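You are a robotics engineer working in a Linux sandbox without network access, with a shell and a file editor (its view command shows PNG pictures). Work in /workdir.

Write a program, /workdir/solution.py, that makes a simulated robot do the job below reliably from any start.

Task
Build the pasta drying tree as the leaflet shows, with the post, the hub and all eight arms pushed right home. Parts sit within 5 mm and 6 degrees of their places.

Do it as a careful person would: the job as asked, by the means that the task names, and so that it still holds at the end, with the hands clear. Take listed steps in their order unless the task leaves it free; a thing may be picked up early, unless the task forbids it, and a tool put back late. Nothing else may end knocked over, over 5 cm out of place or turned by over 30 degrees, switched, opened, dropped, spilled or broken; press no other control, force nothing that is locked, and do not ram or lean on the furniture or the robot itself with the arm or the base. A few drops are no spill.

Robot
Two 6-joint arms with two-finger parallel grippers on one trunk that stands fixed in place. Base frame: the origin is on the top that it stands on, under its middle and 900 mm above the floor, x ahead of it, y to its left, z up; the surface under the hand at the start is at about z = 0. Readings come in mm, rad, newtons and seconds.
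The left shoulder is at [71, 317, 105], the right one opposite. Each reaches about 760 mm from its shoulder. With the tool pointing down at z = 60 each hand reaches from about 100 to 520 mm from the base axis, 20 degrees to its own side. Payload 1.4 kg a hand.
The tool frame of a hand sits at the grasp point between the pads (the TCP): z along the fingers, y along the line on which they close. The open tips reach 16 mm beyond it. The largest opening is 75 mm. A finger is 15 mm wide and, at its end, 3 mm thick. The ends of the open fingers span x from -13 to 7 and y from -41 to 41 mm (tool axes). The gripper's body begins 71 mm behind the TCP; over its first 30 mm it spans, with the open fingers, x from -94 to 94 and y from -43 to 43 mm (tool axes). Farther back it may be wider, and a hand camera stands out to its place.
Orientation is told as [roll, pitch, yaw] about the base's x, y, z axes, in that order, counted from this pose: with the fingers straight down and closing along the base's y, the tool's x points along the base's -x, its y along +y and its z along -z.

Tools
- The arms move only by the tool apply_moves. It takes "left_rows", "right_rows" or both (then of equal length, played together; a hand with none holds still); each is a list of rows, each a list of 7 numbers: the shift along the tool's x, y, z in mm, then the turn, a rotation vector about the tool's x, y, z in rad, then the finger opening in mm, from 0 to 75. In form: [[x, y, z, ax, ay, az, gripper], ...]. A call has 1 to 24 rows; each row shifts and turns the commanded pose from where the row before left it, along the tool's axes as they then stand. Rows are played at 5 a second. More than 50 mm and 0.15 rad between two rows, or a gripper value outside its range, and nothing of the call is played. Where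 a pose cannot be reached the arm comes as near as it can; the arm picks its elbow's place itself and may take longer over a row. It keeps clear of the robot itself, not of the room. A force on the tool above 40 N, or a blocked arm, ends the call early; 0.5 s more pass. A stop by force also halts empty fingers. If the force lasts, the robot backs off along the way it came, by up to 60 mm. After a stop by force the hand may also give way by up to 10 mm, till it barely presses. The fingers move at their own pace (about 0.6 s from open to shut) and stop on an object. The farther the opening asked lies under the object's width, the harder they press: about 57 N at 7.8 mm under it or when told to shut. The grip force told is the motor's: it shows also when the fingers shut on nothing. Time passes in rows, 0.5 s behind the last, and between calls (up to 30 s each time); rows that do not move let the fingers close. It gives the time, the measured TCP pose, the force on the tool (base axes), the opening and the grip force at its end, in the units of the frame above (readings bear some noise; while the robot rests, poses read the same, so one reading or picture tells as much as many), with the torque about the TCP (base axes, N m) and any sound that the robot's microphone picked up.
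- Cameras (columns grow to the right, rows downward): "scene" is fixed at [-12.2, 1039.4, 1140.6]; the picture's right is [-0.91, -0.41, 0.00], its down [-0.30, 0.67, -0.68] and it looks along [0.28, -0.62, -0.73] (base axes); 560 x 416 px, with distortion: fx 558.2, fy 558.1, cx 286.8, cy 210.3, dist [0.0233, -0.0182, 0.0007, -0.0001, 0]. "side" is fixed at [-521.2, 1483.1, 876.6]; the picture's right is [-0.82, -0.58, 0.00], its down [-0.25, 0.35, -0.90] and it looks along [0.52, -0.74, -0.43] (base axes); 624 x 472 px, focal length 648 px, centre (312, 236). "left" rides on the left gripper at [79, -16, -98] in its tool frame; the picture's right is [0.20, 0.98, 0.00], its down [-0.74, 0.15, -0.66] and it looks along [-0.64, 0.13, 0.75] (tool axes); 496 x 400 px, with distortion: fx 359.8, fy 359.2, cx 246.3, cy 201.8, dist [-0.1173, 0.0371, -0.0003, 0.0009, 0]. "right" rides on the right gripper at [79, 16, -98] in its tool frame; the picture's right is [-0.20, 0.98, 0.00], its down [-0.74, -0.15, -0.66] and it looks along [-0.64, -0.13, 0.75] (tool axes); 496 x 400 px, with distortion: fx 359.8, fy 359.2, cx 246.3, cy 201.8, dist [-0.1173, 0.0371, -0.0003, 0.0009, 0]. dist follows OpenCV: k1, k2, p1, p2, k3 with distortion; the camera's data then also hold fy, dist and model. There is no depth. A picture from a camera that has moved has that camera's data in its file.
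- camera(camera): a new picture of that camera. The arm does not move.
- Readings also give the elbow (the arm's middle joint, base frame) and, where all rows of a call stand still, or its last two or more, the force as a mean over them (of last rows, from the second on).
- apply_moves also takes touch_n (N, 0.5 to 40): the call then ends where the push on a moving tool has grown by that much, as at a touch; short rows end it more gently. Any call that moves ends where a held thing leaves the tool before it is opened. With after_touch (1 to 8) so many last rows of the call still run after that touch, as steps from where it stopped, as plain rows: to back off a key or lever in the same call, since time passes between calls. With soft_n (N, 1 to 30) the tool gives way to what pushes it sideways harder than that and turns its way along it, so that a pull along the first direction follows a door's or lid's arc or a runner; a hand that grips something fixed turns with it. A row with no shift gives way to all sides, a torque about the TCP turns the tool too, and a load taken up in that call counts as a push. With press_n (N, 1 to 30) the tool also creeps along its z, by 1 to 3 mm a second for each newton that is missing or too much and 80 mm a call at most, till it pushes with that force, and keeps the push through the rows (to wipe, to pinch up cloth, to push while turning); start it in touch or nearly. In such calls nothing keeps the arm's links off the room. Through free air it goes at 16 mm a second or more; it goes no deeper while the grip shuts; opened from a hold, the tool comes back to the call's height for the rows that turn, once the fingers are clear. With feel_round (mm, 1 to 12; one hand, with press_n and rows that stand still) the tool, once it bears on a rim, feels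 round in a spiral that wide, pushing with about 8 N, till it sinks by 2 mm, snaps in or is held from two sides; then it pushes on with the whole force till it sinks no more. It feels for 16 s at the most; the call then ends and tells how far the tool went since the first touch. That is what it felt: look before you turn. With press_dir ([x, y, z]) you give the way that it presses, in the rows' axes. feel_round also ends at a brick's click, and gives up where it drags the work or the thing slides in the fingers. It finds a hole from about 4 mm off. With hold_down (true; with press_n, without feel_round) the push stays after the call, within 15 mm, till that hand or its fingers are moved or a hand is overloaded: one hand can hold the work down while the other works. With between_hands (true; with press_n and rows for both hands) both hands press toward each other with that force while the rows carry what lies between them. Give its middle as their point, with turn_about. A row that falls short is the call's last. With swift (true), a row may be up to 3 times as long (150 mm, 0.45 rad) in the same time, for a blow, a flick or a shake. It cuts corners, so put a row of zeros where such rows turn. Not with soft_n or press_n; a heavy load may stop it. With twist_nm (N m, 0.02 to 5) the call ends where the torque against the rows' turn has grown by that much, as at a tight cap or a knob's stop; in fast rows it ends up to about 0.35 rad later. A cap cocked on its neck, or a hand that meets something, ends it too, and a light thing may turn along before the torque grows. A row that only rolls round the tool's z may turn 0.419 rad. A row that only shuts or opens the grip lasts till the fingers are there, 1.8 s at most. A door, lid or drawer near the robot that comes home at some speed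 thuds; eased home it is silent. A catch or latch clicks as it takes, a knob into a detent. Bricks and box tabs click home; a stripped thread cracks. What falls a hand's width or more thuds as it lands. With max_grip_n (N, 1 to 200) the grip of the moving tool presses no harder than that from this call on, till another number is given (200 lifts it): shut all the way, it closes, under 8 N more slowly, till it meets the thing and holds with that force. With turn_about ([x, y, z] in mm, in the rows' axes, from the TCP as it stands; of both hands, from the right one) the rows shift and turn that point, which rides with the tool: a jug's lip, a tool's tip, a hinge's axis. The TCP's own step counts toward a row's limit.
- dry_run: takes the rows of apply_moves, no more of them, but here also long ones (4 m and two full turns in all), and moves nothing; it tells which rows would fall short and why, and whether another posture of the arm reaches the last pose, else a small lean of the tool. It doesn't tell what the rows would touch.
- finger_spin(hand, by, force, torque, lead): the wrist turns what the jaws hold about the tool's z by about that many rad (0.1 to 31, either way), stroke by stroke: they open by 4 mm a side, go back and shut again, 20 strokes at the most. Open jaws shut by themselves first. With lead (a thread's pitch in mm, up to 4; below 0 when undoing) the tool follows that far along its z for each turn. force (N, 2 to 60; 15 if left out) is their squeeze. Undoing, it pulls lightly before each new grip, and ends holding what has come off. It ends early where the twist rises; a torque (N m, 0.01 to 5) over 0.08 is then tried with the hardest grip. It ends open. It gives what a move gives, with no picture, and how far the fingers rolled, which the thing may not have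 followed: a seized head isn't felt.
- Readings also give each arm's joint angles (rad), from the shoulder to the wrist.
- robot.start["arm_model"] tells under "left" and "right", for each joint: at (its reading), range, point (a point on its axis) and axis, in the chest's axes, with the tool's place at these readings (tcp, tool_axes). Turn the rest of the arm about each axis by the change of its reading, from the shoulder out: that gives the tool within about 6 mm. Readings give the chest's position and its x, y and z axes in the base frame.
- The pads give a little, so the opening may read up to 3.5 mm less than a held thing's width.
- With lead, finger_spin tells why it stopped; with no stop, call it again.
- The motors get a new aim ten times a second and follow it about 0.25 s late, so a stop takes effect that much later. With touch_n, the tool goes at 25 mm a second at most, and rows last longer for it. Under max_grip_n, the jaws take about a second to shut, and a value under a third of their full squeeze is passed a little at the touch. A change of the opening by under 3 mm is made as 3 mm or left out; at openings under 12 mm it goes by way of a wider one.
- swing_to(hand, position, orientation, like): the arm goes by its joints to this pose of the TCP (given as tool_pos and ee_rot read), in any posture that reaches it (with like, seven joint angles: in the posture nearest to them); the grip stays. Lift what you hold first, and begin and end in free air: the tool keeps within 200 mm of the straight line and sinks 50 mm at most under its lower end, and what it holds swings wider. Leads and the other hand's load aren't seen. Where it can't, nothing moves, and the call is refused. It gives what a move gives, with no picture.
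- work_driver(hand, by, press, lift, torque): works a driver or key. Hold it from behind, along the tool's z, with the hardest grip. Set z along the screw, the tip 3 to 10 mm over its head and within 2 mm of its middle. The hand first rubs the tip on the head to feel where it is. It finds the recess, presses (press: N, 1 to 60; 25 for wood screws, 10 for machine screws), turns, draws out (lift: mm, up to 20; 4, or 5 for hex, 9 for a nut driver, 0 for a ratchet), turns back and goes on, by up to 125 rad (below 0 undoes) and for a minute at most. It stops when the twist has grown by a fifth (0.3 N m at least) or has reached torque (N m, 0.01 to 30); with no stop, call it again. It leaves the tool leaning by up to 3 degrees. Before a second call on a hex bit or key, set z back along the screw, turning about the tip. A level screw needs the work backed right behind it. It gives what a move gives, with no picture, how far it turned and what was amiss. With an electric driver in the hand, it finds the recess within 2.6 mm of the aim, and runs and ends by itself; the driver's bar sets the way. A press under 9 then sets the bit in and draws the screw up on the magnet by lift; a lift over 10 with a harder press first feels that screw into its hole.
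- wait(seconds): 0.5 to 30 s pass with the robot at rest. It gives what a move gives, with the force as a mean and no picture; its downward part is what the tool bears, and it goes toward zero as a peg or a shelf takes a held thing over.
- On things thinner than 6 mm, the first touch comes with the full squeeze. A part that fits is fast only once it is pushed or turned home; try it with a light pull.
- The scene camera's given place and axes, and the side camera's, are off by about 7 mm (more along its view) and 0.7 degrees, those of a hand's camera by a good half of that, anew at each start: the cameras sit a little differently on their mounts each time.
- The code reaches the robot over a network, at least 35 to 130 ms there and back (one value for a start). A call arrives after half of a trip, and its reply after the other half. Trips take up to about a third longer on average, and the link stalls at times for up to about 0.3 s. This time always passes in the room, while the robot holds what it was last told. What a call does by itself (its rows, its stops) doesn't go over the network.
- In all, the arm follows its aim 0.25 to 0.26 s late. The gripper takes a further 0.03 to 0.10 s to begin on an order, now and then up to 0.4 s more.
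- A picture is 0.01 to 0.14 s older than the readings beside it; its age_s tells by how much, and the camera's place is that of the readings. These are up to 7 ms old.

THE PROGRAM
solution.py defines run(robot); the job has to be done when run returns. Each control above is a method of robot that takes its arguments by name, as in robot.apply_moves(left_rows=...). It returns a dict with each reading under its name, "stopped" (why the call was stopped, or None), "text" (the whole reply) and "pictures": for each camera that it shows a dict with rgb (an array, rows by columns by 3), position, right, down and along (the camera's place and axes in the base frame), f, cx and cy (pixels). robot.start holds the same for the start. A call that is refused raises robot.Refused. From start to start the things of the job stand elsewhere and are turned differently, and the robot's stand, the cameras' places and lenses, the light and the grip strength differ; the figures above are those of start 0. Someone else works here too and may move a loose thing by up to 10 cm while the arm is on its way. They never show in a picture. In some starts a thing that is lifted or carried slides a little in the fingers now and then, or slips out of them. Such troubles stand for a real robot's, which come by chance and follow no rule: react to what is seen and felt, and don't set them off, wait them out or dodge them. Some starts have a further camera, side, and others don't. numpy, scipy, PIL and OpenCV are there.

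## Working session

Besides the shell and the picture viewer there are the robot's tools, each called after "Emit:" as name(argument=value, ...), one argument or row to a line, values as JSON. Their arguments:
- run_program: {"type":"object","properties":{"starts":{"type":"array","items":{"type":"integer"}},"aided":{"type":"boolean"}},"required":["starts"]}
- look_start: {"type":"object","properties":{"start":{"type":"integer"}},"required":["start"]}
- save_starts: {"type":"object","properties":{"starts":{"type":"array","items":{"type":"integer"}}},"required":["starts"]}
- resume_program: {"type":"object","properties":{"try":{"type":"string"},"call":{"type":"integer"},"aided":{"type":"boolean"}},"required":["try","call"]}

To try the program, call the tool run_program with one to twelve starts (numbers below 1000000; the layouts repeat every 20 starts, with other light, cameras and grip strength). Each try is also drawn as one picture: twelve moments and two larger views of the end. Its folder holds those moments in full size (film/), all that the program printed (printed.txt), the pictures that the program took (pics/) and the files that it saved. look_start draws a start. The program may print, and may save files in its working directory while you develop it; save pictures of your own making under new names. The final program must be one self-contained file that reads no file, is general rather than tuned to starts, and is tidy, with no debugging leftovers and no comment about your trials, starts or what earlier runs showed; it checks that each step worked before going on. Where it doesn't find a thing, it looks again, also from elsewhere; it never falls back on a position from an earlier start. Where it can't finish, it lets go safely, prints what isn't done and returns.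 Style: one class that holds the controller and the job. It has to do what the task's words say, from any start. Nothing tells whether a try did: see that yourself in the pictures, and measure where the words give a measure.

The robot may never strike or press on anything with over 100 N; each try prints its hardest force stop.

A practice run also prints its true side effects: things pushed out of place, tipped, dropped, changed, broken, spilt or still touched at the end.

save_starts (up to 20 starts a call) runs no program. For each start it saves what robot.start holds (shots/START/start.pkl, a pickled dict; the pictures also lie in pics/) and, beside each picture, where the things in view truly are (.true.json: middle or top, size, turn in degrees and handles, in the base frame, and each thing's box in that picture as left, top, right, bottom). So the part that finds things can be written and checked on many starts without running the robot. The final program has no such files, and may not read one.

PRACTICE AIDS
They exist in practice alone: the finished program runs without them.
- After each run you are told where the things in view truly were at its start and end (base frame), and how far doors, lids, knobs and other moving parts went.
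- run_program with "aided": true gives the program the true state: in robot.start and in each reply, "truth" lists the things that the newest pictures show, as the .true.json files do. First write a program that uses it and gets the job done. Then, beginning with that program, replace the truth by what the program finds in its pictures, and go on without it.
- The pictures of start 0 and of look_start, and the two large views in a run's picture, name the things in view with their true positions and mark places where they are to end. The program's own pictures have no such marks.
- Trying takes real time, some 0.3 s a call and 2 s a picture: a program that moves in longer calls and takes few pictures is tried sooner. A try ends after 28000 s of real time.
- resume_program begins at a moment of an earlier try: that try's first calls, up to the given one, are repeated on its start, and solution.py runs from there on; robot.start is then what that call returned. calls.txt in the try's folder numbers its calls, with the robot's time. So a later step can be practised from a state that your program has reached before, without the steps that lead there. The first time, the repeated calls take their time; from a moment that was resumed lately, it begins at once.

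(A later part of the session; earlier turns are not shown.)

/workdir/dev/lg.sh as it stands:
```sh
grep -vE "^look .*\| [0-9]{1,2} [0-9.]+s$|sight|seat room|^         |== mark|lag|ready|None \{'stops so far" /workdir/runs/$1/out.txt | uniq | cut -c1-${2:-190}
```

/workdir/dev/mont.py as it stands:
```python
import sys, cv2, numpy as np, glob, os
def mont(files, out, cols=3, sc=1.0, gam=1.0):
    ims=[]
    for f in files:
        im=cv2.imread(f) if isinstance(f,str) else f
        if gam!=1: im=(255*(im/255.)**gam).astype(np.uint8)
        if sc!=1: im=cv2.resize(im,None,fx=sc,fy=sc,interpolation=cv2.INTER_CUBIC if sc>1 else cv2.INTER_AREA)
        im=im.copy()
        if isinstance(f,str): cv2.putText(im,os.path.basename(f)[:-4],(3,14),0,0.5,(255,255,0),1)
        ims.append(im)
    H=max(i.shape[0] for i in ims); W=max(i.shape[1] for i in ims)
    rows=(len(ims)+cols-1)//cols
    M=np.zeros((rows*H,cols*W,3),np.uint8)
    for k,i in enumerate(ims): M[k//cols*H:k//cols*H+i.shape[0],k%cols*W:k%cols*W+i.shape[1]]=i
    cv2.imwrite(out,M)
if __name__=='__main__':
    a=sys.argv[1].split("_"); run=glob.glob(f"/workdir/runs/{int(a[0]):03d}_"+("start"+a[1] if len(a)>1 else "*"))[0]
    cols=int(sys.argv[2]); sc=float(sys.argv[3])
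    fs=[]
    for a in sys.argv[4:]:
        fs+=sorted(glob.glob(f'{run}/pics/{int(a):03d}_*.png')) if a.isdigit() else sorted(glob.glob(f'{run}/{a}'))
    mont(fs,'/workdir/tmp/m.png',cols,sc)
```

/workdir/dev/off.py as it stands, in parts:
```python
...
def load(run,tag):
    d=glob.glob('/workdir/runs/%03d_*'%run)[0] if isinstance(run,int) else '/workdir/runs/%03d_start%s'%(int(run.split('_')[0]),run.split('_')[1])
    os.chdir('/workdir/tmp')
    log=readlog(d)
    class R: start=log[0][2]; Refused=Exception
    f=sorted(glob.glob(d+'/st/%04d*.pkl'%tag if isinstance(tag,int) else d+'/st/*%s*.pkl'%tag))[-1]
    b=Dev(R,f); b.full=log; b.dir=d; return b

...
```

View /workdir/tmp/m.png

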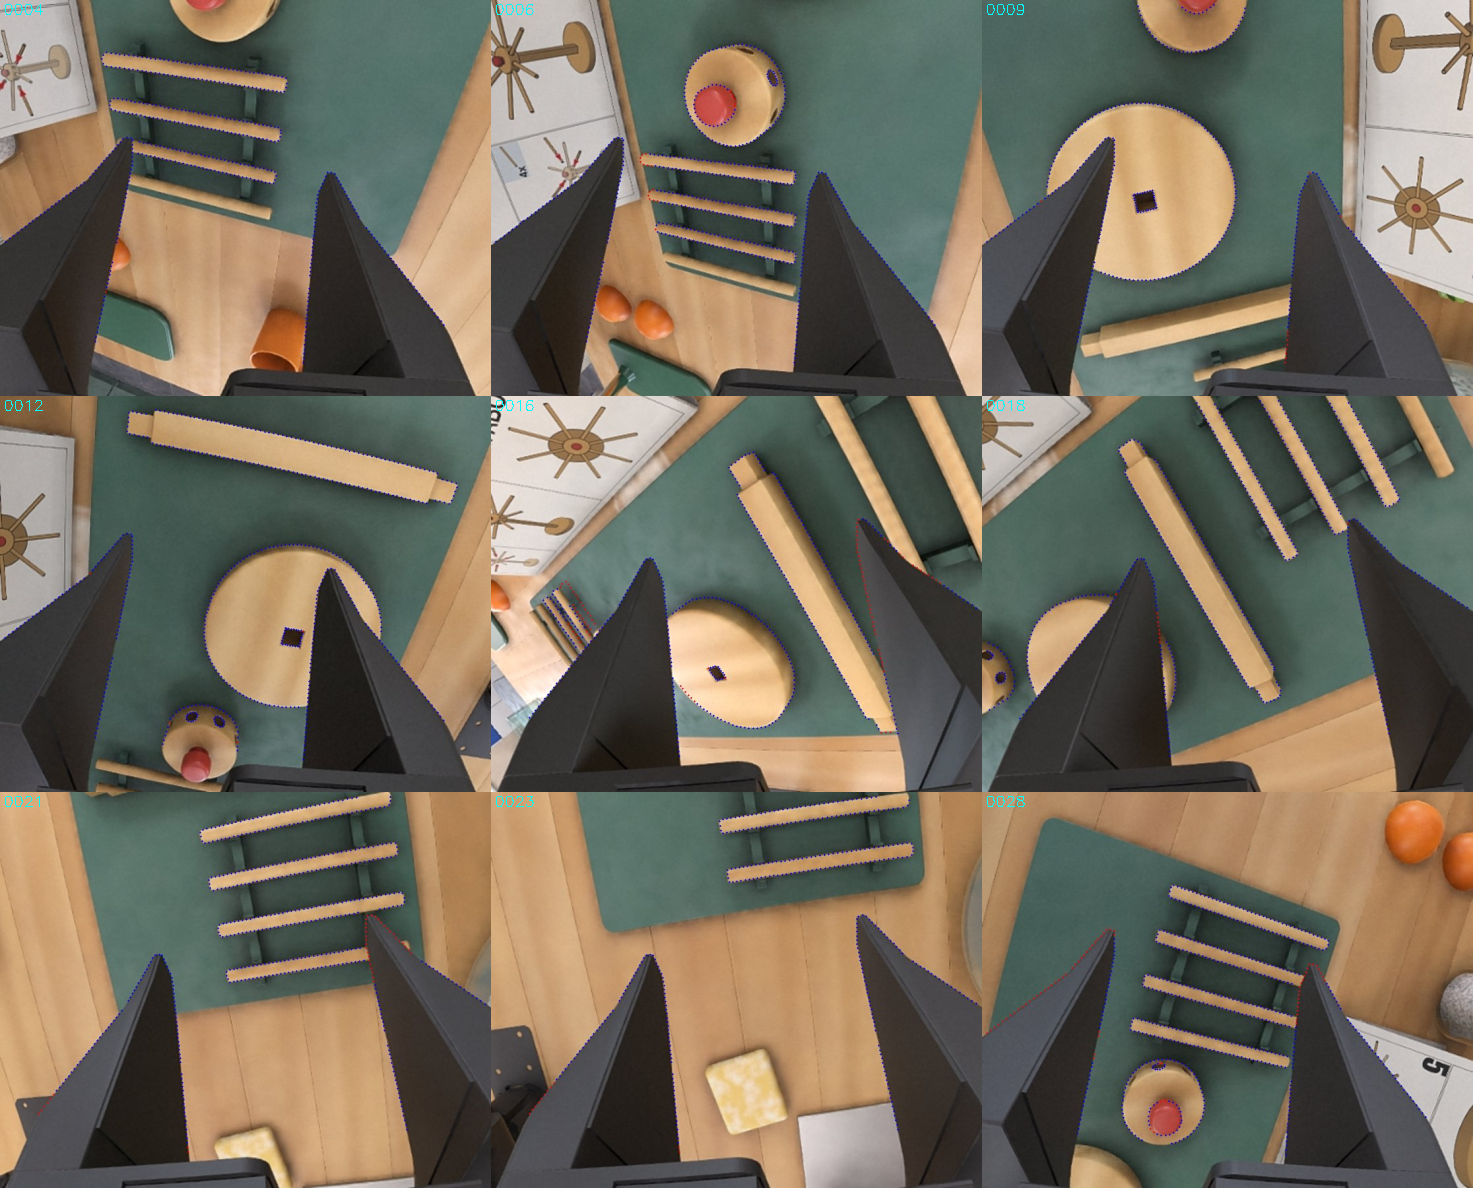

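```bash
cd /workdir; head -60 runs/032_start23/out.txt | cut -c1-220; ls shots; ls runs/032_start23
```

```text
look 4 l rod3:new rod4:new rod5:new   | 0 2.8s
look 6 l hub:new rod3:4.4 rod4:3.8 rod5:4.9   | 2 3.6s
look 9 l foot:new hub:11.3   | 4 2.7s
look 12 l foot:3.3 post:new hub:3.4   | 3 2.1s
look 16 r foot:32.0 post:29.3 rod4:37.8 rod5:39.3  ABSENT ['rod3'] | 39-rod3 22 3.1s
look 18 r foot:8.8 post:8.1 hub:9.3 rod6:new rod7:new rod8:new   | 33 1.3s
look 21 r rod6:2.4 rod7:2.2 rod8:2.0 rod9:new   | 2 1.5s
look 23 r rod8:2.7 rod9:2.8   | 3 1.3s
look 28 l hub:7.2 rod3:8.4 rod4:7.9 rod5:9.5 rod10:new   | 76-rod4 0 2.4s
== mark 30 job t 99.5
job post 1 [352.85 112.36  19.03] place 0 right [ 6.5  0.  30. ] [-0.92  0.   -0.38] -0.92 13.4
look 35 r foot:3.4 post:3.3 rod6:3.2   | 10 0.9s
look 37 r foot:1.9 post:1.9 rod6:2.0   | 9 0.9s
look 42 r foot:0.3 post:0.3 rod6:0.4   | 2 0.9s
   seat room 22.830959141714118
look 44 r post:0.3   | 0 0.5s
look 46 l foot:4.2 post:2.8 hub:5.1 rod3:5.6 rod4:8.5   | 68 1.0s
   sight [ 0.83 -0.37 -0.41] 1 1.52 [-1.57 -7.58 75.01]
look 48 l foot:2.7 post:8.2 hub:4.0 rod3:5.2 rod4:6.4 rod5:6.7 rod6:4.4   | 69 1.2s
   sight [ 0.92  0.35 -0.19] 2 0.44 [-5.96 -5.52 76.94]
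look 54 l foot:0.3 post:1.0 hub:0.3 rod3:0.4 rod4:0.4 rod5:0.5 rod6:0.3   | 7 1.0s
look 55 r post:0.3   | 2 0.6s
   ready [-0.11 -0.2  26.  ]
         [('post', [327.0, 271.0, 172.0], -179.0, 1), ('foot', [325.0, 270.0, 21.0], -90.0, 0)]
   lag [ 1.69  5.77 19.66] [ 2.59  5.64 19.34] True True
         [('post', [328.0, 273.0, 164.0], -179.0, 1), ('foot', [325.0, 270.0, 21.0], -90.0, 0)]
   lag [ 2.21 10.22 19.4 ] [ 3.36  9.57 18.95] True True
         [('post', [327.0, 276.0, 164.0], -178.0, 2), ('foot', [325.0, 270.0, 21.0], -90.0, 0)]
   seat room 23.725873840676158
look 69 r post:1.0   | 0 0.7s
look 71 l foot:3.2 post:1.6 hub:2.4 rod3:2.7 rod4:2.9 rod6:2.0   | 29 1.3s
   sight [ 0.83 -0.49 -0.29] 1 1.17 [ 0.83 -4.57 79.8 ]
look 73 l foot:1.8 post:1.5 hub:0.6 rod3:0.7   | 20 1.0s
   sight [ 0.8   0.56 -0.19] 2 0.34 [-1.9  -2.12 81.65]
look 76 l foot:0.3 post:0.6 hub:0.2 rod3:0.1   | 4 1.0s
look 77 r post:0.1   | 0 0.6s
   ready [-0.2  -0.85 21.5 ]
         [('post', [328.0, 271.0, 169.0], -179.0, 1), ('foot', [325.0, 270.0, 21.0], -90.0, 0)]
   lag [0.57 0.35 9.61] [ 3.17  4.13 10.31] True True
         [('post', [327.0, 275.0, 153.0], -178.0, 0), ('foot', [327.0, 276.0, 21.0], -88.0, 0)]
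   lag [ 0.27  0.17 -0.32] [1.96 2.55 0.03] True True
         [('post', [327.0, 273.0, 144.0], -178.0, 1), ('foot', [326.0, 274.0, 21.0], -88.0, 0)]
== mark 96 job t 258.3
look 97 l    | 0 0.1s
   TRUE new place drying tree foot [372.0, 209.0, 21.0] -88.0 0
look 100 r foot:13.8 post:15.7 rod6:3.7 rod7:4.0 rod8:3.8   | 57 1.0s
look 102 l foot:4.9 post:5.4 hub:3.2 rod6:0.8   | 24 1.0s
look 104 r foot:5.0 post:5.2 rod7:2.5 rod8:2.0   | 21 1.2s
look 106 l foot:1.0 post:0.7 hub:0.3 rod3:0.5 rod6:0.9 rod7:1.0   | 6 1.1s
look 108 r foot:2.7 post:2.5   | 16 1.0s
   inspect 0 5 0.0 3.01 0
         [('post', [372.0, 209.0, 144.0], -178.0, 0), ('foot', [372.0, 209.0, 21.0], -88.0, 0)]
== mark 108 job t 284.2
job hub 2 [380.9  416.31   8.24] place 1 left [ 0.  0. 53.] [ 0.76  0.1  -0.64] -0.77 35.4
look 114 l foot:1.4 hub:1.0 rod3:1.0 rod4:1.2   | 9 1.0s
look 116 l hub:0.5 rod3:0.5 rod4:0.6   | 6 1.1s
look 121 l hub:1.1 rod3:0.6 rod4:0.6   | 2 1.2s
   seat room 31.931123966339594
look 126 r post:1.5  ABSENT ['hub'] | 4-hub 0-hub 0-hub 2.1s
look 128 r post:6.6 hub:10.5   | 48 0.8s
0
1
10
11
12
13
14
15
16
17
18
19
2
3
4
5
6
7
8
9
calls.txt
film
film.png
log.pkl
out.txt
ov
pics
printed.txt
solution.py
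st
```

View /workdir/start0/pics/000_scene.png

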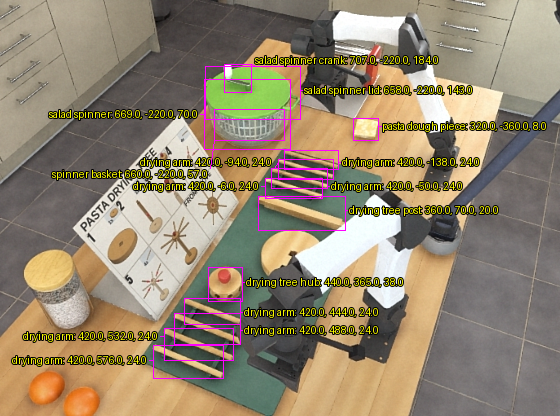

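```bash
cd /workdir; python - <<'E'
import pickle,numpy as np,glob,json
np.set_printoptions(suppress=True,precision=2,linewidth=200)
for n in range(20):
    s=pickle.load(open(f'shots/{n}/start.pkl','rb'))
    print(n,s['left_tool_pos'],s['right_tool_pos'],s['chest position'],list(s['pictures']))
t=json.load(open(glob.glob('shots/12/pics/*scene*true.json')[0]))
t=t if isinstance(t,list) else t['things']
for x in t: print({k:v for k,v in x.items() if k in('name','centre','size','yaw','tilt')})
E
for s in 31 33 34; do echo ==== $s; sh dev/lg.sh 032_start$s 150 | grep -v "^look" | head -70; done
```

```text
0 [168.6, 536.4, 130.8] [399.4, -297.4, 130.9] [0.0, -0.2, 104.9] ['scene', 'right', 'left', 'side']
1 [397.1, 297.0, 132.7] [399.0, -297.5, 130.9] [0.2, -0.2, 105.3] ['scene', 'right', 'left', 'side']
2 [168.2, 536.1, 131.9] [398.7, -298.0, 130.8] [0.2, -0.0, 105.0] ['scene', 'right', 'left', 'side']
3 [158.9, 539.5, 125.7] [399.2, -297.2, 130.7] [0.1, -0.2, 105.0] ['scene', 'right', 'left', 'side']
4 [200.5, 621.5, 114.2] [398.5, -298.1, 130.8] [0.0, 0.0, 105.1] ['scene', 'right', 'left', 'side']
5 [201.0, 621.3, 118.5] [399.2, -297.5, 130.8] [-0.1, -0.0, 105.0] ['scene', 'right', 'left', 'side']
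6 [398.3, 297.4, 132.0] [398.6, -297.6, 131.1] [0.1, 0.0, 105.0] ['scene', 'right', 'left', 'side']
7 [168.0, 535.8, 132.5] [397.8, -297.9, 131.1] [-0.1, -0.0, 105.2] ['scene', 'right', 'left', 'side']
8 [158.4, 539.6, 132.6] [399.2, -297.3, 130.8] [-0.0, 0.1, 105.0] ['scene', 'right', 'left', 'side']
9 [159.1, 539.1, 132.5] [398.8, -297.2, 130.9] [0.1, -0.1, 105.0] ['scene', 'right', 'left', 'side']
10 [398.9, 297.6, 129.5] [399.9, -297.2, 130.5] [-0.1, -0.1, 104.9] ['scene', 'right', 'left', 'side']
11 [168.7, 536.1, 131.9] [398.5, -297.4, 131.1] [-0.0, -0.1, 104.8] ['scene', 'right', 'left', 'side']
12 [186.3, 624.5, 103.5] [398.7, -297.5, 131.0] [0.0, 0.1, 104.9] ['scene', 'right', 'left', 'side']
13 [168.6, 536.0, 132.1] [398.3, -297.8, 131.3] [0.2, -0.2, 104.9] ['scene', 'right', 'left', 'side']
14 [158.8, 539.5, 132.1] [399.3, -297.4, 131.2] [-0.0, 0.1, 105.0] ['scene', 'right', 'left', 'side']
15 [169.1, 536.0, 131.7] [398.4, -297.3, 131.2] [0.0, 0.0, 105.1] ['scene', 'right', 'left', 'side']
16 [186.7, 625.6, 105.3] [399.2, -297.0, 131.0] [-0.0, 0.1, 105.1] ['scene', 'right', 'left', 'side']
17 [201.3, 621.3, 116.7] [399.3, -297.0, 131.0] [-0.1, -0.1, 104.9] ['scene', 'right', 'left', 'side']
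18 [159.1, 539.3, 133.8] [397.8, -297.7, 132.0] [0.0, -0.0, 104.9] ['scene', 'right', 'left', 'side']
19 [200.6, 621.7, 118.7] [397.6, -297.8, 131.3] [0.1, 0.0, 105.0] ['scene', 'right', 'left', 'side']
{'name': 'drying tree post', 'centre': [310.0, 120.0, 20.0], 'size': [24.0, 24.0, 260.0], 'yaw': -90.0, 'tilt': 90}
{'name': 'drying tree hub', 'centre': [390.0, 415.0, 38.0], 'size': [78.0, 78.0, 60.0], 'yaw': -90.0, 'tilt': 0}
{'name': 'drying arm', 'centre': [370.0, 494.0, 24.0], 'size': [12.0, 12.0, 170.0], 'yaw': -90.0, 'tilt': 90}
{'name': 'drying arm', 'centre': [370.0, 538.0, 24.0], 'size': [12.0, 12.0, 170.0], 'yaw': -90.0, 'tilt': 90}
{'name': 'drying arm', 'centre': [370.0, 582.0, 24.0], 'size': [12.0, 12.0, 170.0], 'yaw': -90.0, 'tilt': 90}
{'name': 'drying arm', 'centre': [370.0, 626.0, 24.0], 'size': [12.0, 12.0, 170.0], 'yaw': -90.0, 'tilt': 90}
{'name': 'drying arm', 'centre': [370.0, 44.0, 24.0], 'size': [12.0, 12.0, 170.0], 'yaw': -90.0, 'tilt': 90}
{'name': 'drying arm', 'centre': [370.0, 0.0, 24.0], 'size': [12.0, 12.0, 170.0], 'yaw': -90.0, 'tilt': 90}
{'name': 'drying arm', 'centre': [370.0, -44.0, 24.0], 'size': [12.0, 12.0, 170.0], 'yaw': -90.0, 'tilt': 90}
{'name': 'drying arm', 'centre': [370.0, -88.0, 24.0], 'size': [12.0, 12.0, 170.0], 'yaw': -90.0, 'tilt': 90}
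{'name': 'pasta dough piece', 'centre': [270.0, -310.0, 8.0], 'size': [85.0, 70.0, 16.0], 'yaw': 100.0, 'tilt': 0}
{'name': 'salad spinner lid', 'centre': [608.0, -170.0, 143.0]}
{'name': 'bean cup', 'centre': [239.0, 849.0, 35.0], 'size': [109.0, 64.0, 70.0], 'yaw': 120.0, 'tilt': 0}
{'name': 'spinner basket', 'centre': [610.0, -170.0, 57.0]}
{'name': 'salad spinner', 'centre': [619.0, -170.0, 70.0], 'size': [256.0, 273.0, 140.0], 'yaw': -90.0, 'tilt': 0}
{'name': 'salad spinner crank', 'centre': [657.0, -170.0, 184.0]}
==== 31
job post 1 [363.46  64.89  19.76] place 0 right [ 6.5  0.  30. ] [-0.92  0.   -0.38] -0.92 14.9
   TRUE new place drying tree foot [356.0, 202.0, 21.0] -89.0 0
   inspect 0 4 0.8 0.59 0
job hub 2 [432.38 366.28   7.95] place 1 left [ 0.  0. 53.] [ 0.82  0.   -0.57] -0.82 32.1
   socket 0.038336793581644685
   inspect 1 1 1.0 0.48 0
job rod 7 [422.8  -11.13  23.66] place 8 right [ 5.  0. 36.] [-0.71  0.   -0.71] 0.71 23.5
   inspect 8 2 0.2 0.58 0
job rod 5 [424.5  439.62  24.84] place 6 left [  5.   0. -12.] [-0.71  0.   -0.71] 0.71 23.1
   inspect 6 2 1.0 0.49 0
job rod 9 [422.49 -98.99  24.04] place 2 right [ 5.  0. 24.] [-0.99  0.   -0.13] 0.99 18.7
   inspect 2 2 0.9 0.71 0
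job rod 4 [425.05 527.67  25.37] place 4 left [ 5.  0. 12.] [-0.87  0.   -0.5 ] 0.87 22.9
   inspect 4 3 0.9 0.62 0
job rod 8 [422.27 -54.89  24.03] place 9 right [ 5.  0. 24.] [-0.97  0.    0.26] -0.97 13.1
   inspect 9 2 0.3 0.47 0
job rod 3 [424.64 483.54  25.11] place 5 left [ 5.  0. 12.] [-0.71  0.   -0.71] 0.71 23.2
   inspect 5 3 1.4 0.52 0
job rod 10 [ 421.61 -143.08   24.15] place 7 right [ 5.  0. 36.] [-0.71  0.   -0.71] 0.71 23.2
   inspect 7 2 1.8 0.43 0
job rod 6 [425.08 571.73  25.35] place 3 left [ 5.  0. 12.] [-0.97  0.    0.26] -0.97 19.3
   inspect 3 2 0.9 0.46 0
   inspect 2 12 5.7 5.16 0
Setback: no hand can get at the rod to push it home.
   inspect 2 12 -14.3 1.22 0
   inspect 3 12 2.0 1.02 0
job again rod 3 left 19.455766514166363
   inspect 4 12 0.3 1.63 0
   inspect 5 12 0.4 1.32 0
   inspect 6 12 0.2 1.23 0
   inspect 7 12 -3.0 1.25 0
   inspect 8 12 1.2 1.57 0
   inspect 9 12 1.1 0.41 0
   inspect 3 2 1.3 0.45 0
==== 33
job post 1 [363.11  69.81  20.6 ] place 0 right [ 6.5  0.  30. ] [-0.87  0.   -0.5 ] -0.87 16.8
Setback: the right arm is at a joint limit.
Setback: the post sits badly in the fingers.
job post 1 [362.13  70.78  21.15] place 0 left [ 6.5  0.  30. ] [-1.  0.  0.] -1.0 10.1
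   TRUE new place drying tree foot [364.0, 194.0, 21.0] -89.0 0
   inspect 0 5 1.1 0.89 0
job hub 2 [466.77 325.86   7.67] place 1 left [ 0.  0. 53.] [ 0.77  0.   -0.64] -0.77 34.1
   socket 0.045237774643308915
   inspect 1 1 1.3 0.57 0
job rod 7 [426.29  -4.5   23.96] place 8 right [ 5.  0. 36.] [-0.71  0.   -0.71] 0.71 23.8
   inspect 8 2 -0.0 0.61 0
job rod 6 [421.82 447.35  25.16] place 6 left [5. 0. 0.] [-0.71  0.   -0.71] 0.71 23.6
   inspect 6 2 0.1 0.58 0
job rod 9 [427.05 -92.16  23.96] place 2 right [ 5.  0. 12.] [-0.97  0.   -0.26] 0.97 18.3
   inspect 2 4 0.2 0.67 0
job rod 4 [419.83 578.94  26.38] place 4 left [ 5.  0. 12.] [-0.87  0.   -0.5 ] 0.87 24.0
   inspect 4 3 0.5 0.53 0
job rod 8 [426.37 -48.11  23.84] place 9 right [ 5.  0. 24.] [-0.97  0.    0.26] -0.97 13.0
   inspect 9 2 0.5 0.64 0
job rod 5 [420.62 491.2   25.58] place 5 left [ 5.  0. 12.] [-0.71  0.   -0.71] 0.71 23.9
   inspect 5 3 0.8 0.5 0
job rod 10 [ 426.74 -135.92   23.71] place 7 right [ 5.  0. 36.] [-0.71  0.   -0.71] 0.71 23.1
   inspect 7 1 0.3 0.7 0
job rod 3 [419.44 535.03  25.9 ] place 3 left [ 5.  0. 12.] [-0.97  0.    0.26] -0.97 19.4
   inspect 3 2 1.2 0.67 0
   inspect 2 11 -0.1 0.68 0
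   inspect 3 11 1.2 0.59 0
   inspect 4 11 0.0 0.66 0
   inspect 5 11 1.2 0.5 0
   inspect 6 11 0.5 0.78 0
   inspect 7 11 2.2 0.53 0
job again rod 7 right 36.88986593144664
   inspect 8 11 1.2 0.46 0
   inspect 9 11 0.8 0.28 0
   inspect 7 1 -0.3 0.63 0
==== 34
job post 1 [353.55 114.19  21.11] place 0 right [ 6.5  0.  30. ] [-0.97  0.   -0.26] -0.97 19.4
   TRUE new place drying tree foot [374.0, 204.0, 21.0] -90.0 0
   inspect 0 4 -0.4 0.56 0
job hub 2 [463.3  424.61   8.41] place 1 left [ 0.  0. 53.] [ 0.74  0.2  -0.64] -0.77 33.5
   socket 0.03654889206858555
   socket 0.04213495621314414
   socket 0.03300992299884148
Setback: the hub does not go in.
   socket 0.03704694906870523
   inspect 1 1 -0.2 0.47 0
job rod 5 [413.2   38.43  23.73] place 8 right [ 5.  0. 36.] [-0.71  0.   -0.71] 0.71 23.6
   inspect 8 2 0.8 0.59 0
job rod 6 [413.48  -5.49  23.71] place 6 left [ 5.  0. 24.] [-0.71  0.   -0.71] 0.71 20.6
   inspect 6 1 1.0 0.72 0
job rod 10 [413.1  -49.77  23.4 ] place 2 right [ 5.  0. 24.] [-0.99  0.   -0.13] 0.99 16.9
   inspect 2 2 1.2 0.73 0
job rod 9 [416.08 621.98  25.84] place 4 left [5. 0. 0.] [-0.79  0.   -0.61] 0.79 22.9
   inspect 4 2 1.9 0.53 0
job rod 4 [415.41 489.56  25.63] place 3 left [ 5.  0. 24.] [-0.97  0.    0.26] -0.97 20.2
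   inspect 3 4 0.0 0.74 0
job rod 7 [412.85 -94.    23.09] place 9 right [ 5.  0. 24.] [-0.92  0.    0.38] -0.92 8.0
Setback: the rod does not come into line.
   inspect 9 3 -0.8 0.59 0
job rod 8 [415.52 533.74  25.92] place 7 left [5. 0. 0.] [-0.87  0.   -0.5 ] 0.87 19.1
   inspect 7 2 1.2 0.55 0
job rod 3 [415.67 577.78  26.25] place 5 left [ 5.  0. 24.] [-0.71  0.   -0.71] 0.71 24.8
   inspect 5 2 -0.2 0.5 0
   inspect 2 5 0.2 0.5 0
   inspect 3 5 0.6 0.68 0
   inspect 4 5 0.5 0.59 0
   inspect 5 5 -0.2 0.47 0
   inspect 6 5 -0.3 0.31 0
   inspect 7 5 1.0 0.35 0
   inspect 8 5 -0.2 0.58 0
   inspect 9 5 0.2 0.65 0
```

View /workdir/runs/032_start34/film.png

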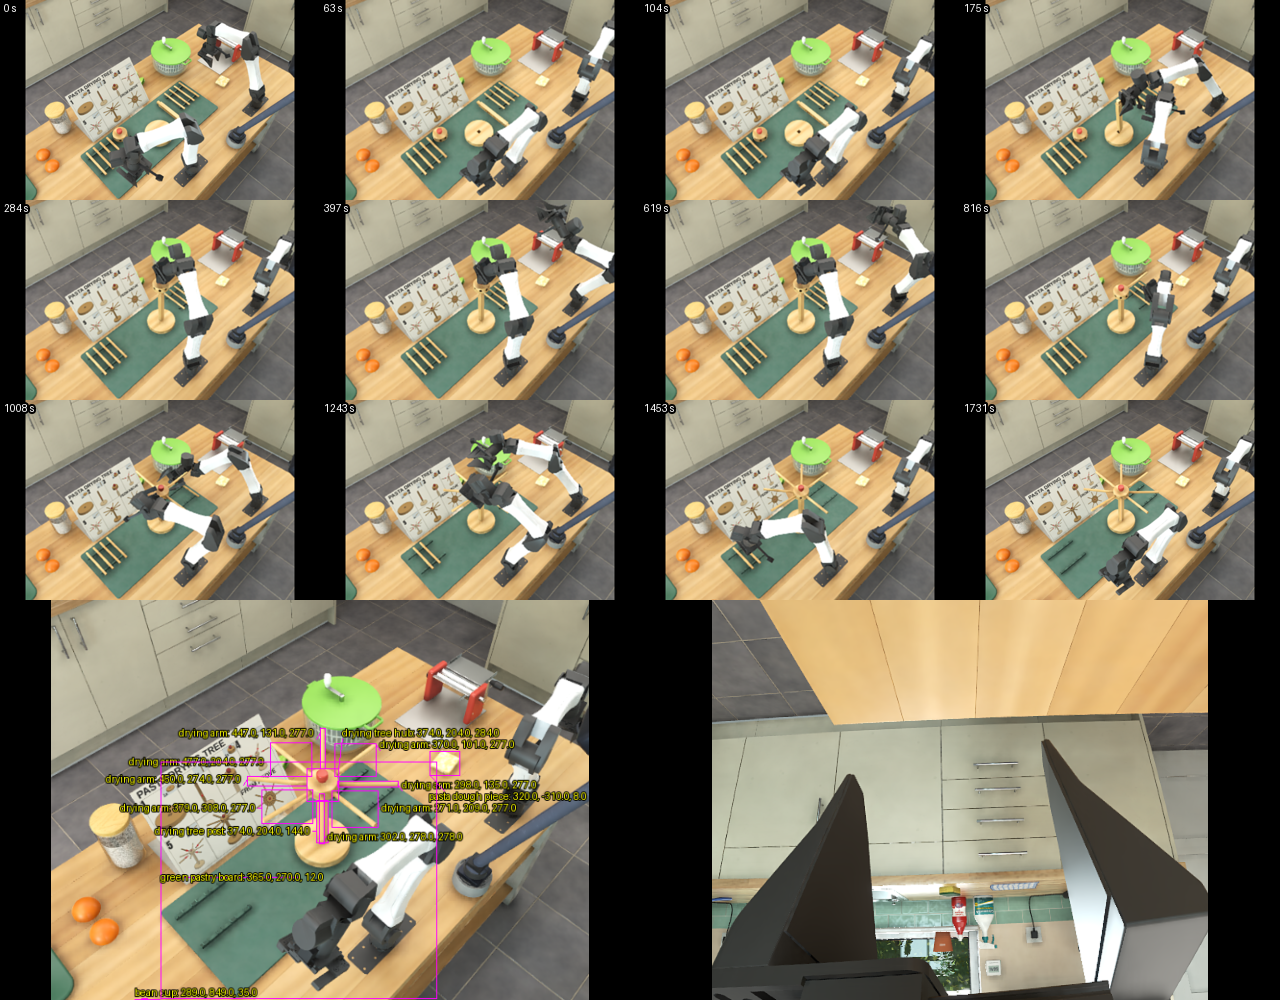

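```bash
cd /workdir; echo == 34; awk '/job hub/{f=1} /job rod/{if(f)exit} f' runs/032_start34/out.txt | cut -c1-170 | grep -v "^look.*[0-9] [0-9.]*s$" ; echo == 33; awk '/job post/{f++} f==1' runs/032_start33/out.txt | cut -c1-170
```

```text
== 34
job hub 2 [463.3  424.61   8.41] place 1 left [ 0.  0. 53.] [ 0.74  0.2  -0.64] -0.77 33.5
   seat room 28.485783328117446
   socket 0.03654889206858555
   seat room 29.875295810542447
   sight [-0.57  0.82  0.06] 1 0.53 [-2.82  2.23 38.01]
   sight [ 0.77  0.64 -0.05] 2 0.27 [-2.93  2.33 38.12]
   ready [ 0.33 -0.4  22.84]
         hub [374. 203. 312.] yaw 174.0 tilt 1 | 
   lag [-4.81 -4.99 17.17] [ 8.32 -0.25 16.6 ] True True
         hub [381. 204. 301.] yaw 175.0 tilt 3 | 
   lag [-4.73 -5.11 16.8 ] [ 9.67 -0.08 16.37] True True
         hub [382. 204. 301.] yaw 175.0 tilt 3 | 
   seat room 28.583135126407743
   socket 0.04213495621314414
   seat room 28.37063235958936
   sight [-0.71  0.69 -0.1 ] 1 0.63 [-4.97 -0.25 40.95]
   sight [0.59 0.81 0.01] 2 0.29 [-4.97 -0.31 41.18]
   ready [-0.09  0.26 23.59]
         hub [374. 203. 311.] yaw 176.0 tilt 0 | 
   lag [-0.74 -1.63 16.82] [ 9.58 -0.86 16.28] True True
         hub [382. 205. 301.] yaw 176.0 tilt 3 | 
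   lag [-0.51 -1.13 16.54] [11.49 -0.29 16.08] True True
         hub [384. 205. 301.] yaw 176.0 tilt 4 | 
   seat room 27.674207737652413
   socket 0.03300992299884148
   seat room 33.47259856831441
   sight [-0.77  0.64 -0.05] 1 0.81 [-4.2   1.32 39.92]
   sight [ 0.51  0.86 -0.03] 2 0.27 [-2.76  0.34 40.04]
   ready [-0.04  0.33 23.8 ]
         hub [373. 204. 312.] yaw 174.0 tilt 1 | 
   lag [ 5.11  1.41 21.15] [12.48 -1.97 19.92] True True
         hub [385. 203. 305.] yaw 176.0 tilt 4 | 
   lag [ 6.28  2.75 21.2 ] [14.14 -1.34 19.46] True True
         hub [386. 203. 305.] yaw 176.0 tilt 4 | 
Setback: the hub does not go in.
== mark 204 job t 580.0
   seat room 29.355947036670738
   socket 0.03704694906870523
   seat room 33.51543749471497
   sight [-0.79  0.61 -0.11] 1 0.69 [-4.53  0.74 38.74]
   sight [0.81 0.58 0.1 ] 2 0.26 [-4.79  0.87 38.97]
   ready [-0.2  -0.12 23.72]
         hub [373. 204. 312.] yaw 177.0 tilt 0 | 
   lag [-5.61 -3.99  7.64] [-1.73  1.58  8.78] True True
         hub [373. 207. 293.] yaw 177.0 tilt 0 | 
   lag [-4.54 -3.6  -0.18] [ 1.85  1.55 -0.05] True True
         hub [375. 205. 284.] yaw 177.0 tilt 1 | 
== mark 238 job t 684.0
   inspect 1 1 -0.2 0.47 0
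         hub [374. 204. 284.] yaw 177.0 tilt 0 | 
== mark 239 job t 684.0
== 33
job post 1 [363.11  69.81  20.6 ] place 0 right [ 6.5  0.  30. ] [-0.87  0.   -0.5 ] -0.87 16.8
look 25 r foot:1.9 post:1.6 rod7:1.8 rod8:1.6   | 3 1.0s
look 27 r foot:0.4 post:0.3 rod7:0.2   | 1 0.9s
look 32 r foot:1.5 post:0.2 rod7:1.0 rod8:0.9   | 5 0.8s
   seat room 26.944021662310693
look 34 r post:26.0   | 0-post 18 1.5s
look 36 l foot:4.6 post:10.8 hub:4.8 rod3:3.1 rod5:3.4 rod6:3.6 rod7:7.6   | 9 1.3s
   sight [ 0.84 -0.5  -0.23] 1 1.87 [-1.94 67.46 79.7 ]
look 38 l foot:1.4 post:1.1 hub:1.4 rod7:1.7 rod8:1.7 rod9:1.5   | 5 1.0s
   sight [ 0.25 -0.81 -0.54] 2 0.94 [-0.86 66.97 79.48]
look 40 l foot:3.7 post:2.9 hub:4.3 rod5:2.7 rod6:3.0   | 6 1.0s
   sight [ 0.81  0.46 -0.38] 3 0.88 [-0.61 67.96 81.73]
look 42 l foot:0.5 post:0.6 hub:0.7 rod7:0.5 rod8:0.4 rod9:0.6   | 8 1.0s
   sight [ 0.49 -0.71 -0.5 ] 4 0.83 [-0.15 68.27 82.46]
look 44 l foot:1.3 post:1.1 hub:1.5 rod3:1.2 rod5:1.2 rod6:1.2   | 4 1.1s
   sight [ 0.76  0.22 -0.61] 5 0.8 [-0.08 68.08 81.97]
Setback: the right arm is at a joint limit.
== mark 45 job t 139.9
   seat room -15.44818848651214
look 48 r foot:0.4 post:1.3 rod7:0.7 rod8:0.7   | 4 0.9s
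look 53 r foot:1.0 post:3.2 rod7:1.5   | 5 0.9s
Setback: the post sits badly in the fingers.
== mark 54 job t 160.8
```

```bash
cd /workdir; echo == 31; awk '/inspect 3 2 0.9/{f=1} f' runs/032_start31/out.txt | cut -c1-200 | head -50
```

```text
== 31
   inspect 3 2 0.9 0.46 0
         hub [357. 202. 284.] yaw -89.0 tilt 0 | r103.3 dz-6 az47 tilt96
== mark 457 job t 1251.5
look 458 l hub:0.1 rod4:0.2 rod6:0.2 rod7:0.1   | 2 1.0s
look 460 r post:1.6 hub:1.6 rod3:2.4 rod4:1.9 rod5:2.2 rod6:2.0 rod7:2.1 rod8:1.3 rod9:1.7 rod10:4.4   | 19-rod10 9 3.6s
look 463 l foot:1.6 hub:1.2 rod6:1.5 rod7:0.9 rod8:1.4 rod10:2.7   | 9 1.4s
look 465 r foot:1.6 post:1.3 hub:0.9 rod3:1.2 rod4:1.4 rod5:0.8 rod6:1.2 rod7:0.4 rod8:0.6   | 8 1.1s
look 467 l post:0.8 hub:0.7 rod5:1.0 rod7:0.9 rod10:0.9   | 9 1.3s
look 470 r foot:2.3 hub:1.5 rod6:1.6 rod8:1.7 rod9:1.6   | 7 1.2s
look 472 l foot:16.8 post:16.3 hub:17.4 rod3:14.6 rod4:14.3 rod5:17.4 rod6:15.6   | 0-rod3,foot,rod4,rod6,post 49-foot 8 8.5s
look 474 r foot:7.4 rod3:7.3 rod4:6.7 rod5:7.3 rod6:8.2 rod8:6.7 rod9:7.1   | 67 1.0s
look 476 l rod3:26.6 rod4:21.0 rod6:23.1 rod7:39.7 rod8:36.3 rod9:29.5 rod10:37.2   | 0-rod3,rod6,rod7,rod8,rod9 6-foot,rod7,hub,rod9,rod10,rod6 43-foot,hub 11.7s
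look 478 r post:26.6 hub:26.4 rod5:27.3 rod8:30.8 rod9:25.3 rod10:30.1  ABSENT ['rod7'] | 9-rod7,rod8,post,rod5 35-rod7,rod8 9 7.7s
look 481 l post:18.6 rod5:20.0 rod6:22.9 rod7:22.0 rod8:22.3   | 16-post,rod7,rod5,rod6,rod10 40 5.6s
look 483 r rod7:11.5 rod8:11.5 rod9:12.4  ABSENT ['rod10'] | 76-rod10 23 7 5.4s
look 486 l foot:23.4 hub:24.2 rod4:25.0 rod5:23.9 rod6:25.9 rod7:24.2 rod8:25.0 rod9:23.9 rod10:22.4   | 17-rod6,rod4,foot 72-rod9,rod6,rod7,rod8,foot 24 11.8s
   inspect 2 12 5.7 5.16 0
         hub [357. 202. 284.] yaw -89.0 tilt 0 | r103.0 dz-7 az0 tilt85
Setback: no hand can get at the rod to push it home.
== mark 487 job t 1406.2
look 488 r rod7:3.2 rod8:4.5 rod9:15.8  ABSENT ['rod10'] | 12-rod10 25 8 5.3s
look 490 l foot:13.9 hub:13.0 rod4:13.0 rod6:14.6 rod8:12.2 rod9:11.6   | 26-rod4,rod6,rod9,foot 34 6.7s
look 493 r post:23.1 hub:22.5 rod3:23.9 rod4:22.4 rod5:22.4 rod7:22.6 rod8:24.2 rod9:25.4   | 9-rod3,rod4,rod10 72 4.2s
look 495 l hub:4.7 rod3:6.8 rod4:5.3 rod5:3.8 rod10:4.2   | 37 1.4s
look 499 r foot:22.8 post:21.8 hub:20.8 rod3:22.2 rod4:23.2 rod5:19.4 rod7:18.3 rod10:18.7   | 2-rod3,rod10 33 4.4s
look 501 l foot:21.7 hub:19.4 rod3:20.6 rod4:21.6 rod6:21.8 rod7:16.6 rod8:17.7 rod10:16.5   | 35-hub,rod3,rod6,rod9,rod10,foot 68 5.6s
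look 503 r post:16.0 hub:14.7 rod4:16.9 rod5:14.4 rod6:16.2 rod7:12.5 rod8:12.1 rod9:13.5 rod10:10.7   | 31-rod6,rod4,hub,post,rod5,rod7,rod8 29 7.2s
look 505 l foot:4.9 hub:4.8 rod3:5.1 rod4:5.2 rod5:4.7 rod6:5.3 rod7:4.3 rod8:4.4 rod9:4.8 rod10:4.4   | 71-rod9,rod8,hub,rod6,foot,rod3,rod4,rod10 7 5.9s
look 507 r hub:2.1 rod8:2.0   | 9 0.9s
look 509 l foot:10.4 hub:8.4 rod4:9.4 rod5:7.9 rod6:9.3 rod7:7.0 rod8:7.5 rod9:8.6   | 26-rod6,rod8,rod9,foot,hub,rod4,rod7 11 5.2s
look 511 r post:15.8 hub:14.7 rod7:11.9 rod8:13.9 rod9:18.9   | 76-rod7 7 2.7s
look 513 l hub:2.4 rod3:2.6 rod4:1.8 rod6:1.7 rod7:4.0 rod8:1.3 rod10:3.3   | 13 1.0s
look 516 r post:4.7 hub:4.4 rod3:4.5 rod5:4.1 rod7:4.0 rod8:2.9 rod9:5.2 rod10:4.5   | 25 1.6s
   inspect 2 12 -14.3 1.22 0
         hub [357. 202. 284.] yaw -89.0 tilt 0 | r103.0 dz-7 az0 tilt85
   inspect 3 12 2.0 1.02 0
         hub [357. 202. 284.] yaw -89.0 tilt 0 | r103.3 dz-6 az47 tilt96
job again rod 3 left 19.455766514166363
   inspect 4 12 0.3 1.63 0
         hub [357. 202. 284.] yaw -89.0 tilt 0 | r103.0 dz-7 az90 tilt85
   inspect 5 12 0.4 1.32 0
         hub [357. 202. 284.] yaw -89.0 tilt 0 | r103.4 dz-7 az138 tilt85
   inspect 6 12 0.2 1.23 0
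         hub [357. 202. 284.] yaw -89.0 tilt 0 | r103.2 dz-7 az-177 tilt85
   inspect 7 12 -3.0 1.25 0
         hub [357. 202. 284.] yaw -89.0 tilt 0 | r103.4 dz-7 az-132 tilt85
   inspect 8 12 1.2 1.57 0
         hub [357. 202. 284.] yaw -89.0 tilt 0 | r104.0 dz-7 az-90 tilt85
   inspect 9 12 1.1 0.41 0
         hub [357. 202. 284.] yaw -89.0 tilt 0 | r103.2 dz-7 az-45 tilt95
```

```bash
cd /workdir; python dev/mont.py 32_31 3 0.66 'ov/04[678]*.jpg'; cat dev/rep.py dev/off.py; sed -n 465,475p runs/032_start31/calls.txt | cut -c1-150
```

```text
from off import *
def replay(run,n,show=False):
    b=load(run,n-1); s=pic(b,n); b.snap=lambda arm:s; log=[]
    f=b.fit
    def fit(shot,things,**k):
        r=f(shot,things,**k); log.append('%.0f'%shot.surprise+('-'+','.join(b.nm(p) for p in r[1]) if r[1] else '')); return r
    b.fit=fit; b.discover=lambda shot:None; b.forget=lambda part:None
    P=[None if p.T is None else inv(b.eye(s.arm))@b.where(p) for p in b.parts]; ab=[p.absent for p in b.parts]
    t=time.process_time(); seen=TreeBuilder.look(b,s.arm); e=b.eye(s.arm)
    d=' '.join('%s:%.1f'%(b.nm(p),norm((inv(e)@b.where(p)-T)[:3,3])) for p,T in zip(b.parts,P) if p in seen)
    bad=[b.nm(p) for p,T,a in zip(b.parts,P,ab) if T is not None and (p.T is None or p.absent>a)]
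    print(run,n,d,'ABSENT %s'%bad if bad else '','| fits',' '.join(log),'%.1fs'%(time.process_time()-t),flush=True)
    if show:
        im=overlay(b,s,1); cv2.putText(im,f'{run}:{n}',(3,14),0,.5,(255,255,0)); return im
def looks(run):
    d='/workdir/runs/%03d_start%s'%(int(run.split('_')[0]),run.split('_')[1])
    return [int(l.split()[1]) for l in open(d+'/out.txt') if l.startswith('look ')]
if __name__=='__main__':
    ims=[]
    for x in sys.argv[1:]:
        r,ns=x.split(':')
        if ns=='all':
            for n in looks(r): replay(r,n)
        else: ims+=[replay(r,int(n),True) for n in ns.split(',')]
    if ims:
        ims+=[ims[0]*0]*(-len(ims)%4); cv2.imwrite('/workdir/tmp/m.png',np.vstack([np.hstack(ims[k:k+4]) for k in range(0,len(ims),4)]))
import sys; sys.path.insert(0,'/workdir/dev')
from dbg import *
import glob
def readlog(d):
    f=open(d+'/log.pkl','rb'); L=[]
    try:
        while True: L.append(pickle.load(f))
    except EOFError: pass
    return L[0] if isinstance(L[0],list) else L
def pic(b,n):
    """the shot of call n"""
    name,p=list(b.full[n][2]['pictures'].items())[0]
    k=sum(1 for x in b.full[1:n] if x[0]=='camera')
    fs=sorted((f for f in glob.glob(b.dir+'/pics/*.png') if int(os.path.basename(f).split('_')[0])>0),key=lambda f:int(os.path.basename(f).split('_')[0]))
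    assert name in fs[k]
    return b.shot(getattr(b,name),{**p,'rgb':cv2.imread(fs[k])[:,:,::-1]})
def load(run,tag):
    d=glob.glob('/workdir/runs/%03d_*'%run)[0] if isinstance(run,int) else '/workdir/runs/%03d_start%s'%(int(run.split('_')[0]),run.split('_')[1])
    os.chdir('/workdir/tmp')
    log=readlog(d)
    class R: start=log[0][2]; Refused=Exception
    f=sorted(glob.glob(d+'/st/%04d*.pkl'%tag if isinstance(tag,int) else d+'/st/*%s*.pkl'%tag))[-1]
    b=Dev(R,f); b.full=log; b.dir=d; return b

def track(b,a,n0,n1,tip=np.zeros(3),frame=np.eye(3)):
    """commanded and read motion of a tool point over calls n0..n1 of the log"""
    cmd=b.chain(a,a.sent)[6]; off=0
    P0=carry(b.reading(b.full[n0][2],a.name),[tip])[0]
    for n in range(n0+1,n1+1):
        name,kw,r=b.full[n]
        if a.name+'_rows' not in kw: continue
        for row in kw[a.name+'_rows']: cmd=cmd@twist(row[:6])
        T=b.reading(r,a.name)
        print(n,len(kw[a.name+'_rows']),'cmd',(carry(cmd,[tip])[0]-P0)@frame,'read',(carry(T,[tip])[0]-P0)@frame,'dq',np.degrees(b.solve(a,T)-b.solve(a,cmd)),'F',r[a.name+'_contact_force'])
465 796.8 s dry_run
466 799.4 s apply_moves
467 799.6 s camera
468 800.2 s dry_run
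469 802.3 s apply_moves
470 802.5 s camera
471 803.2 s dry_run
472 804.7 s apply_moves
473 804.8 s dry_run
474 806.1 s apply_moves
475 807.9 s apply_moves
```

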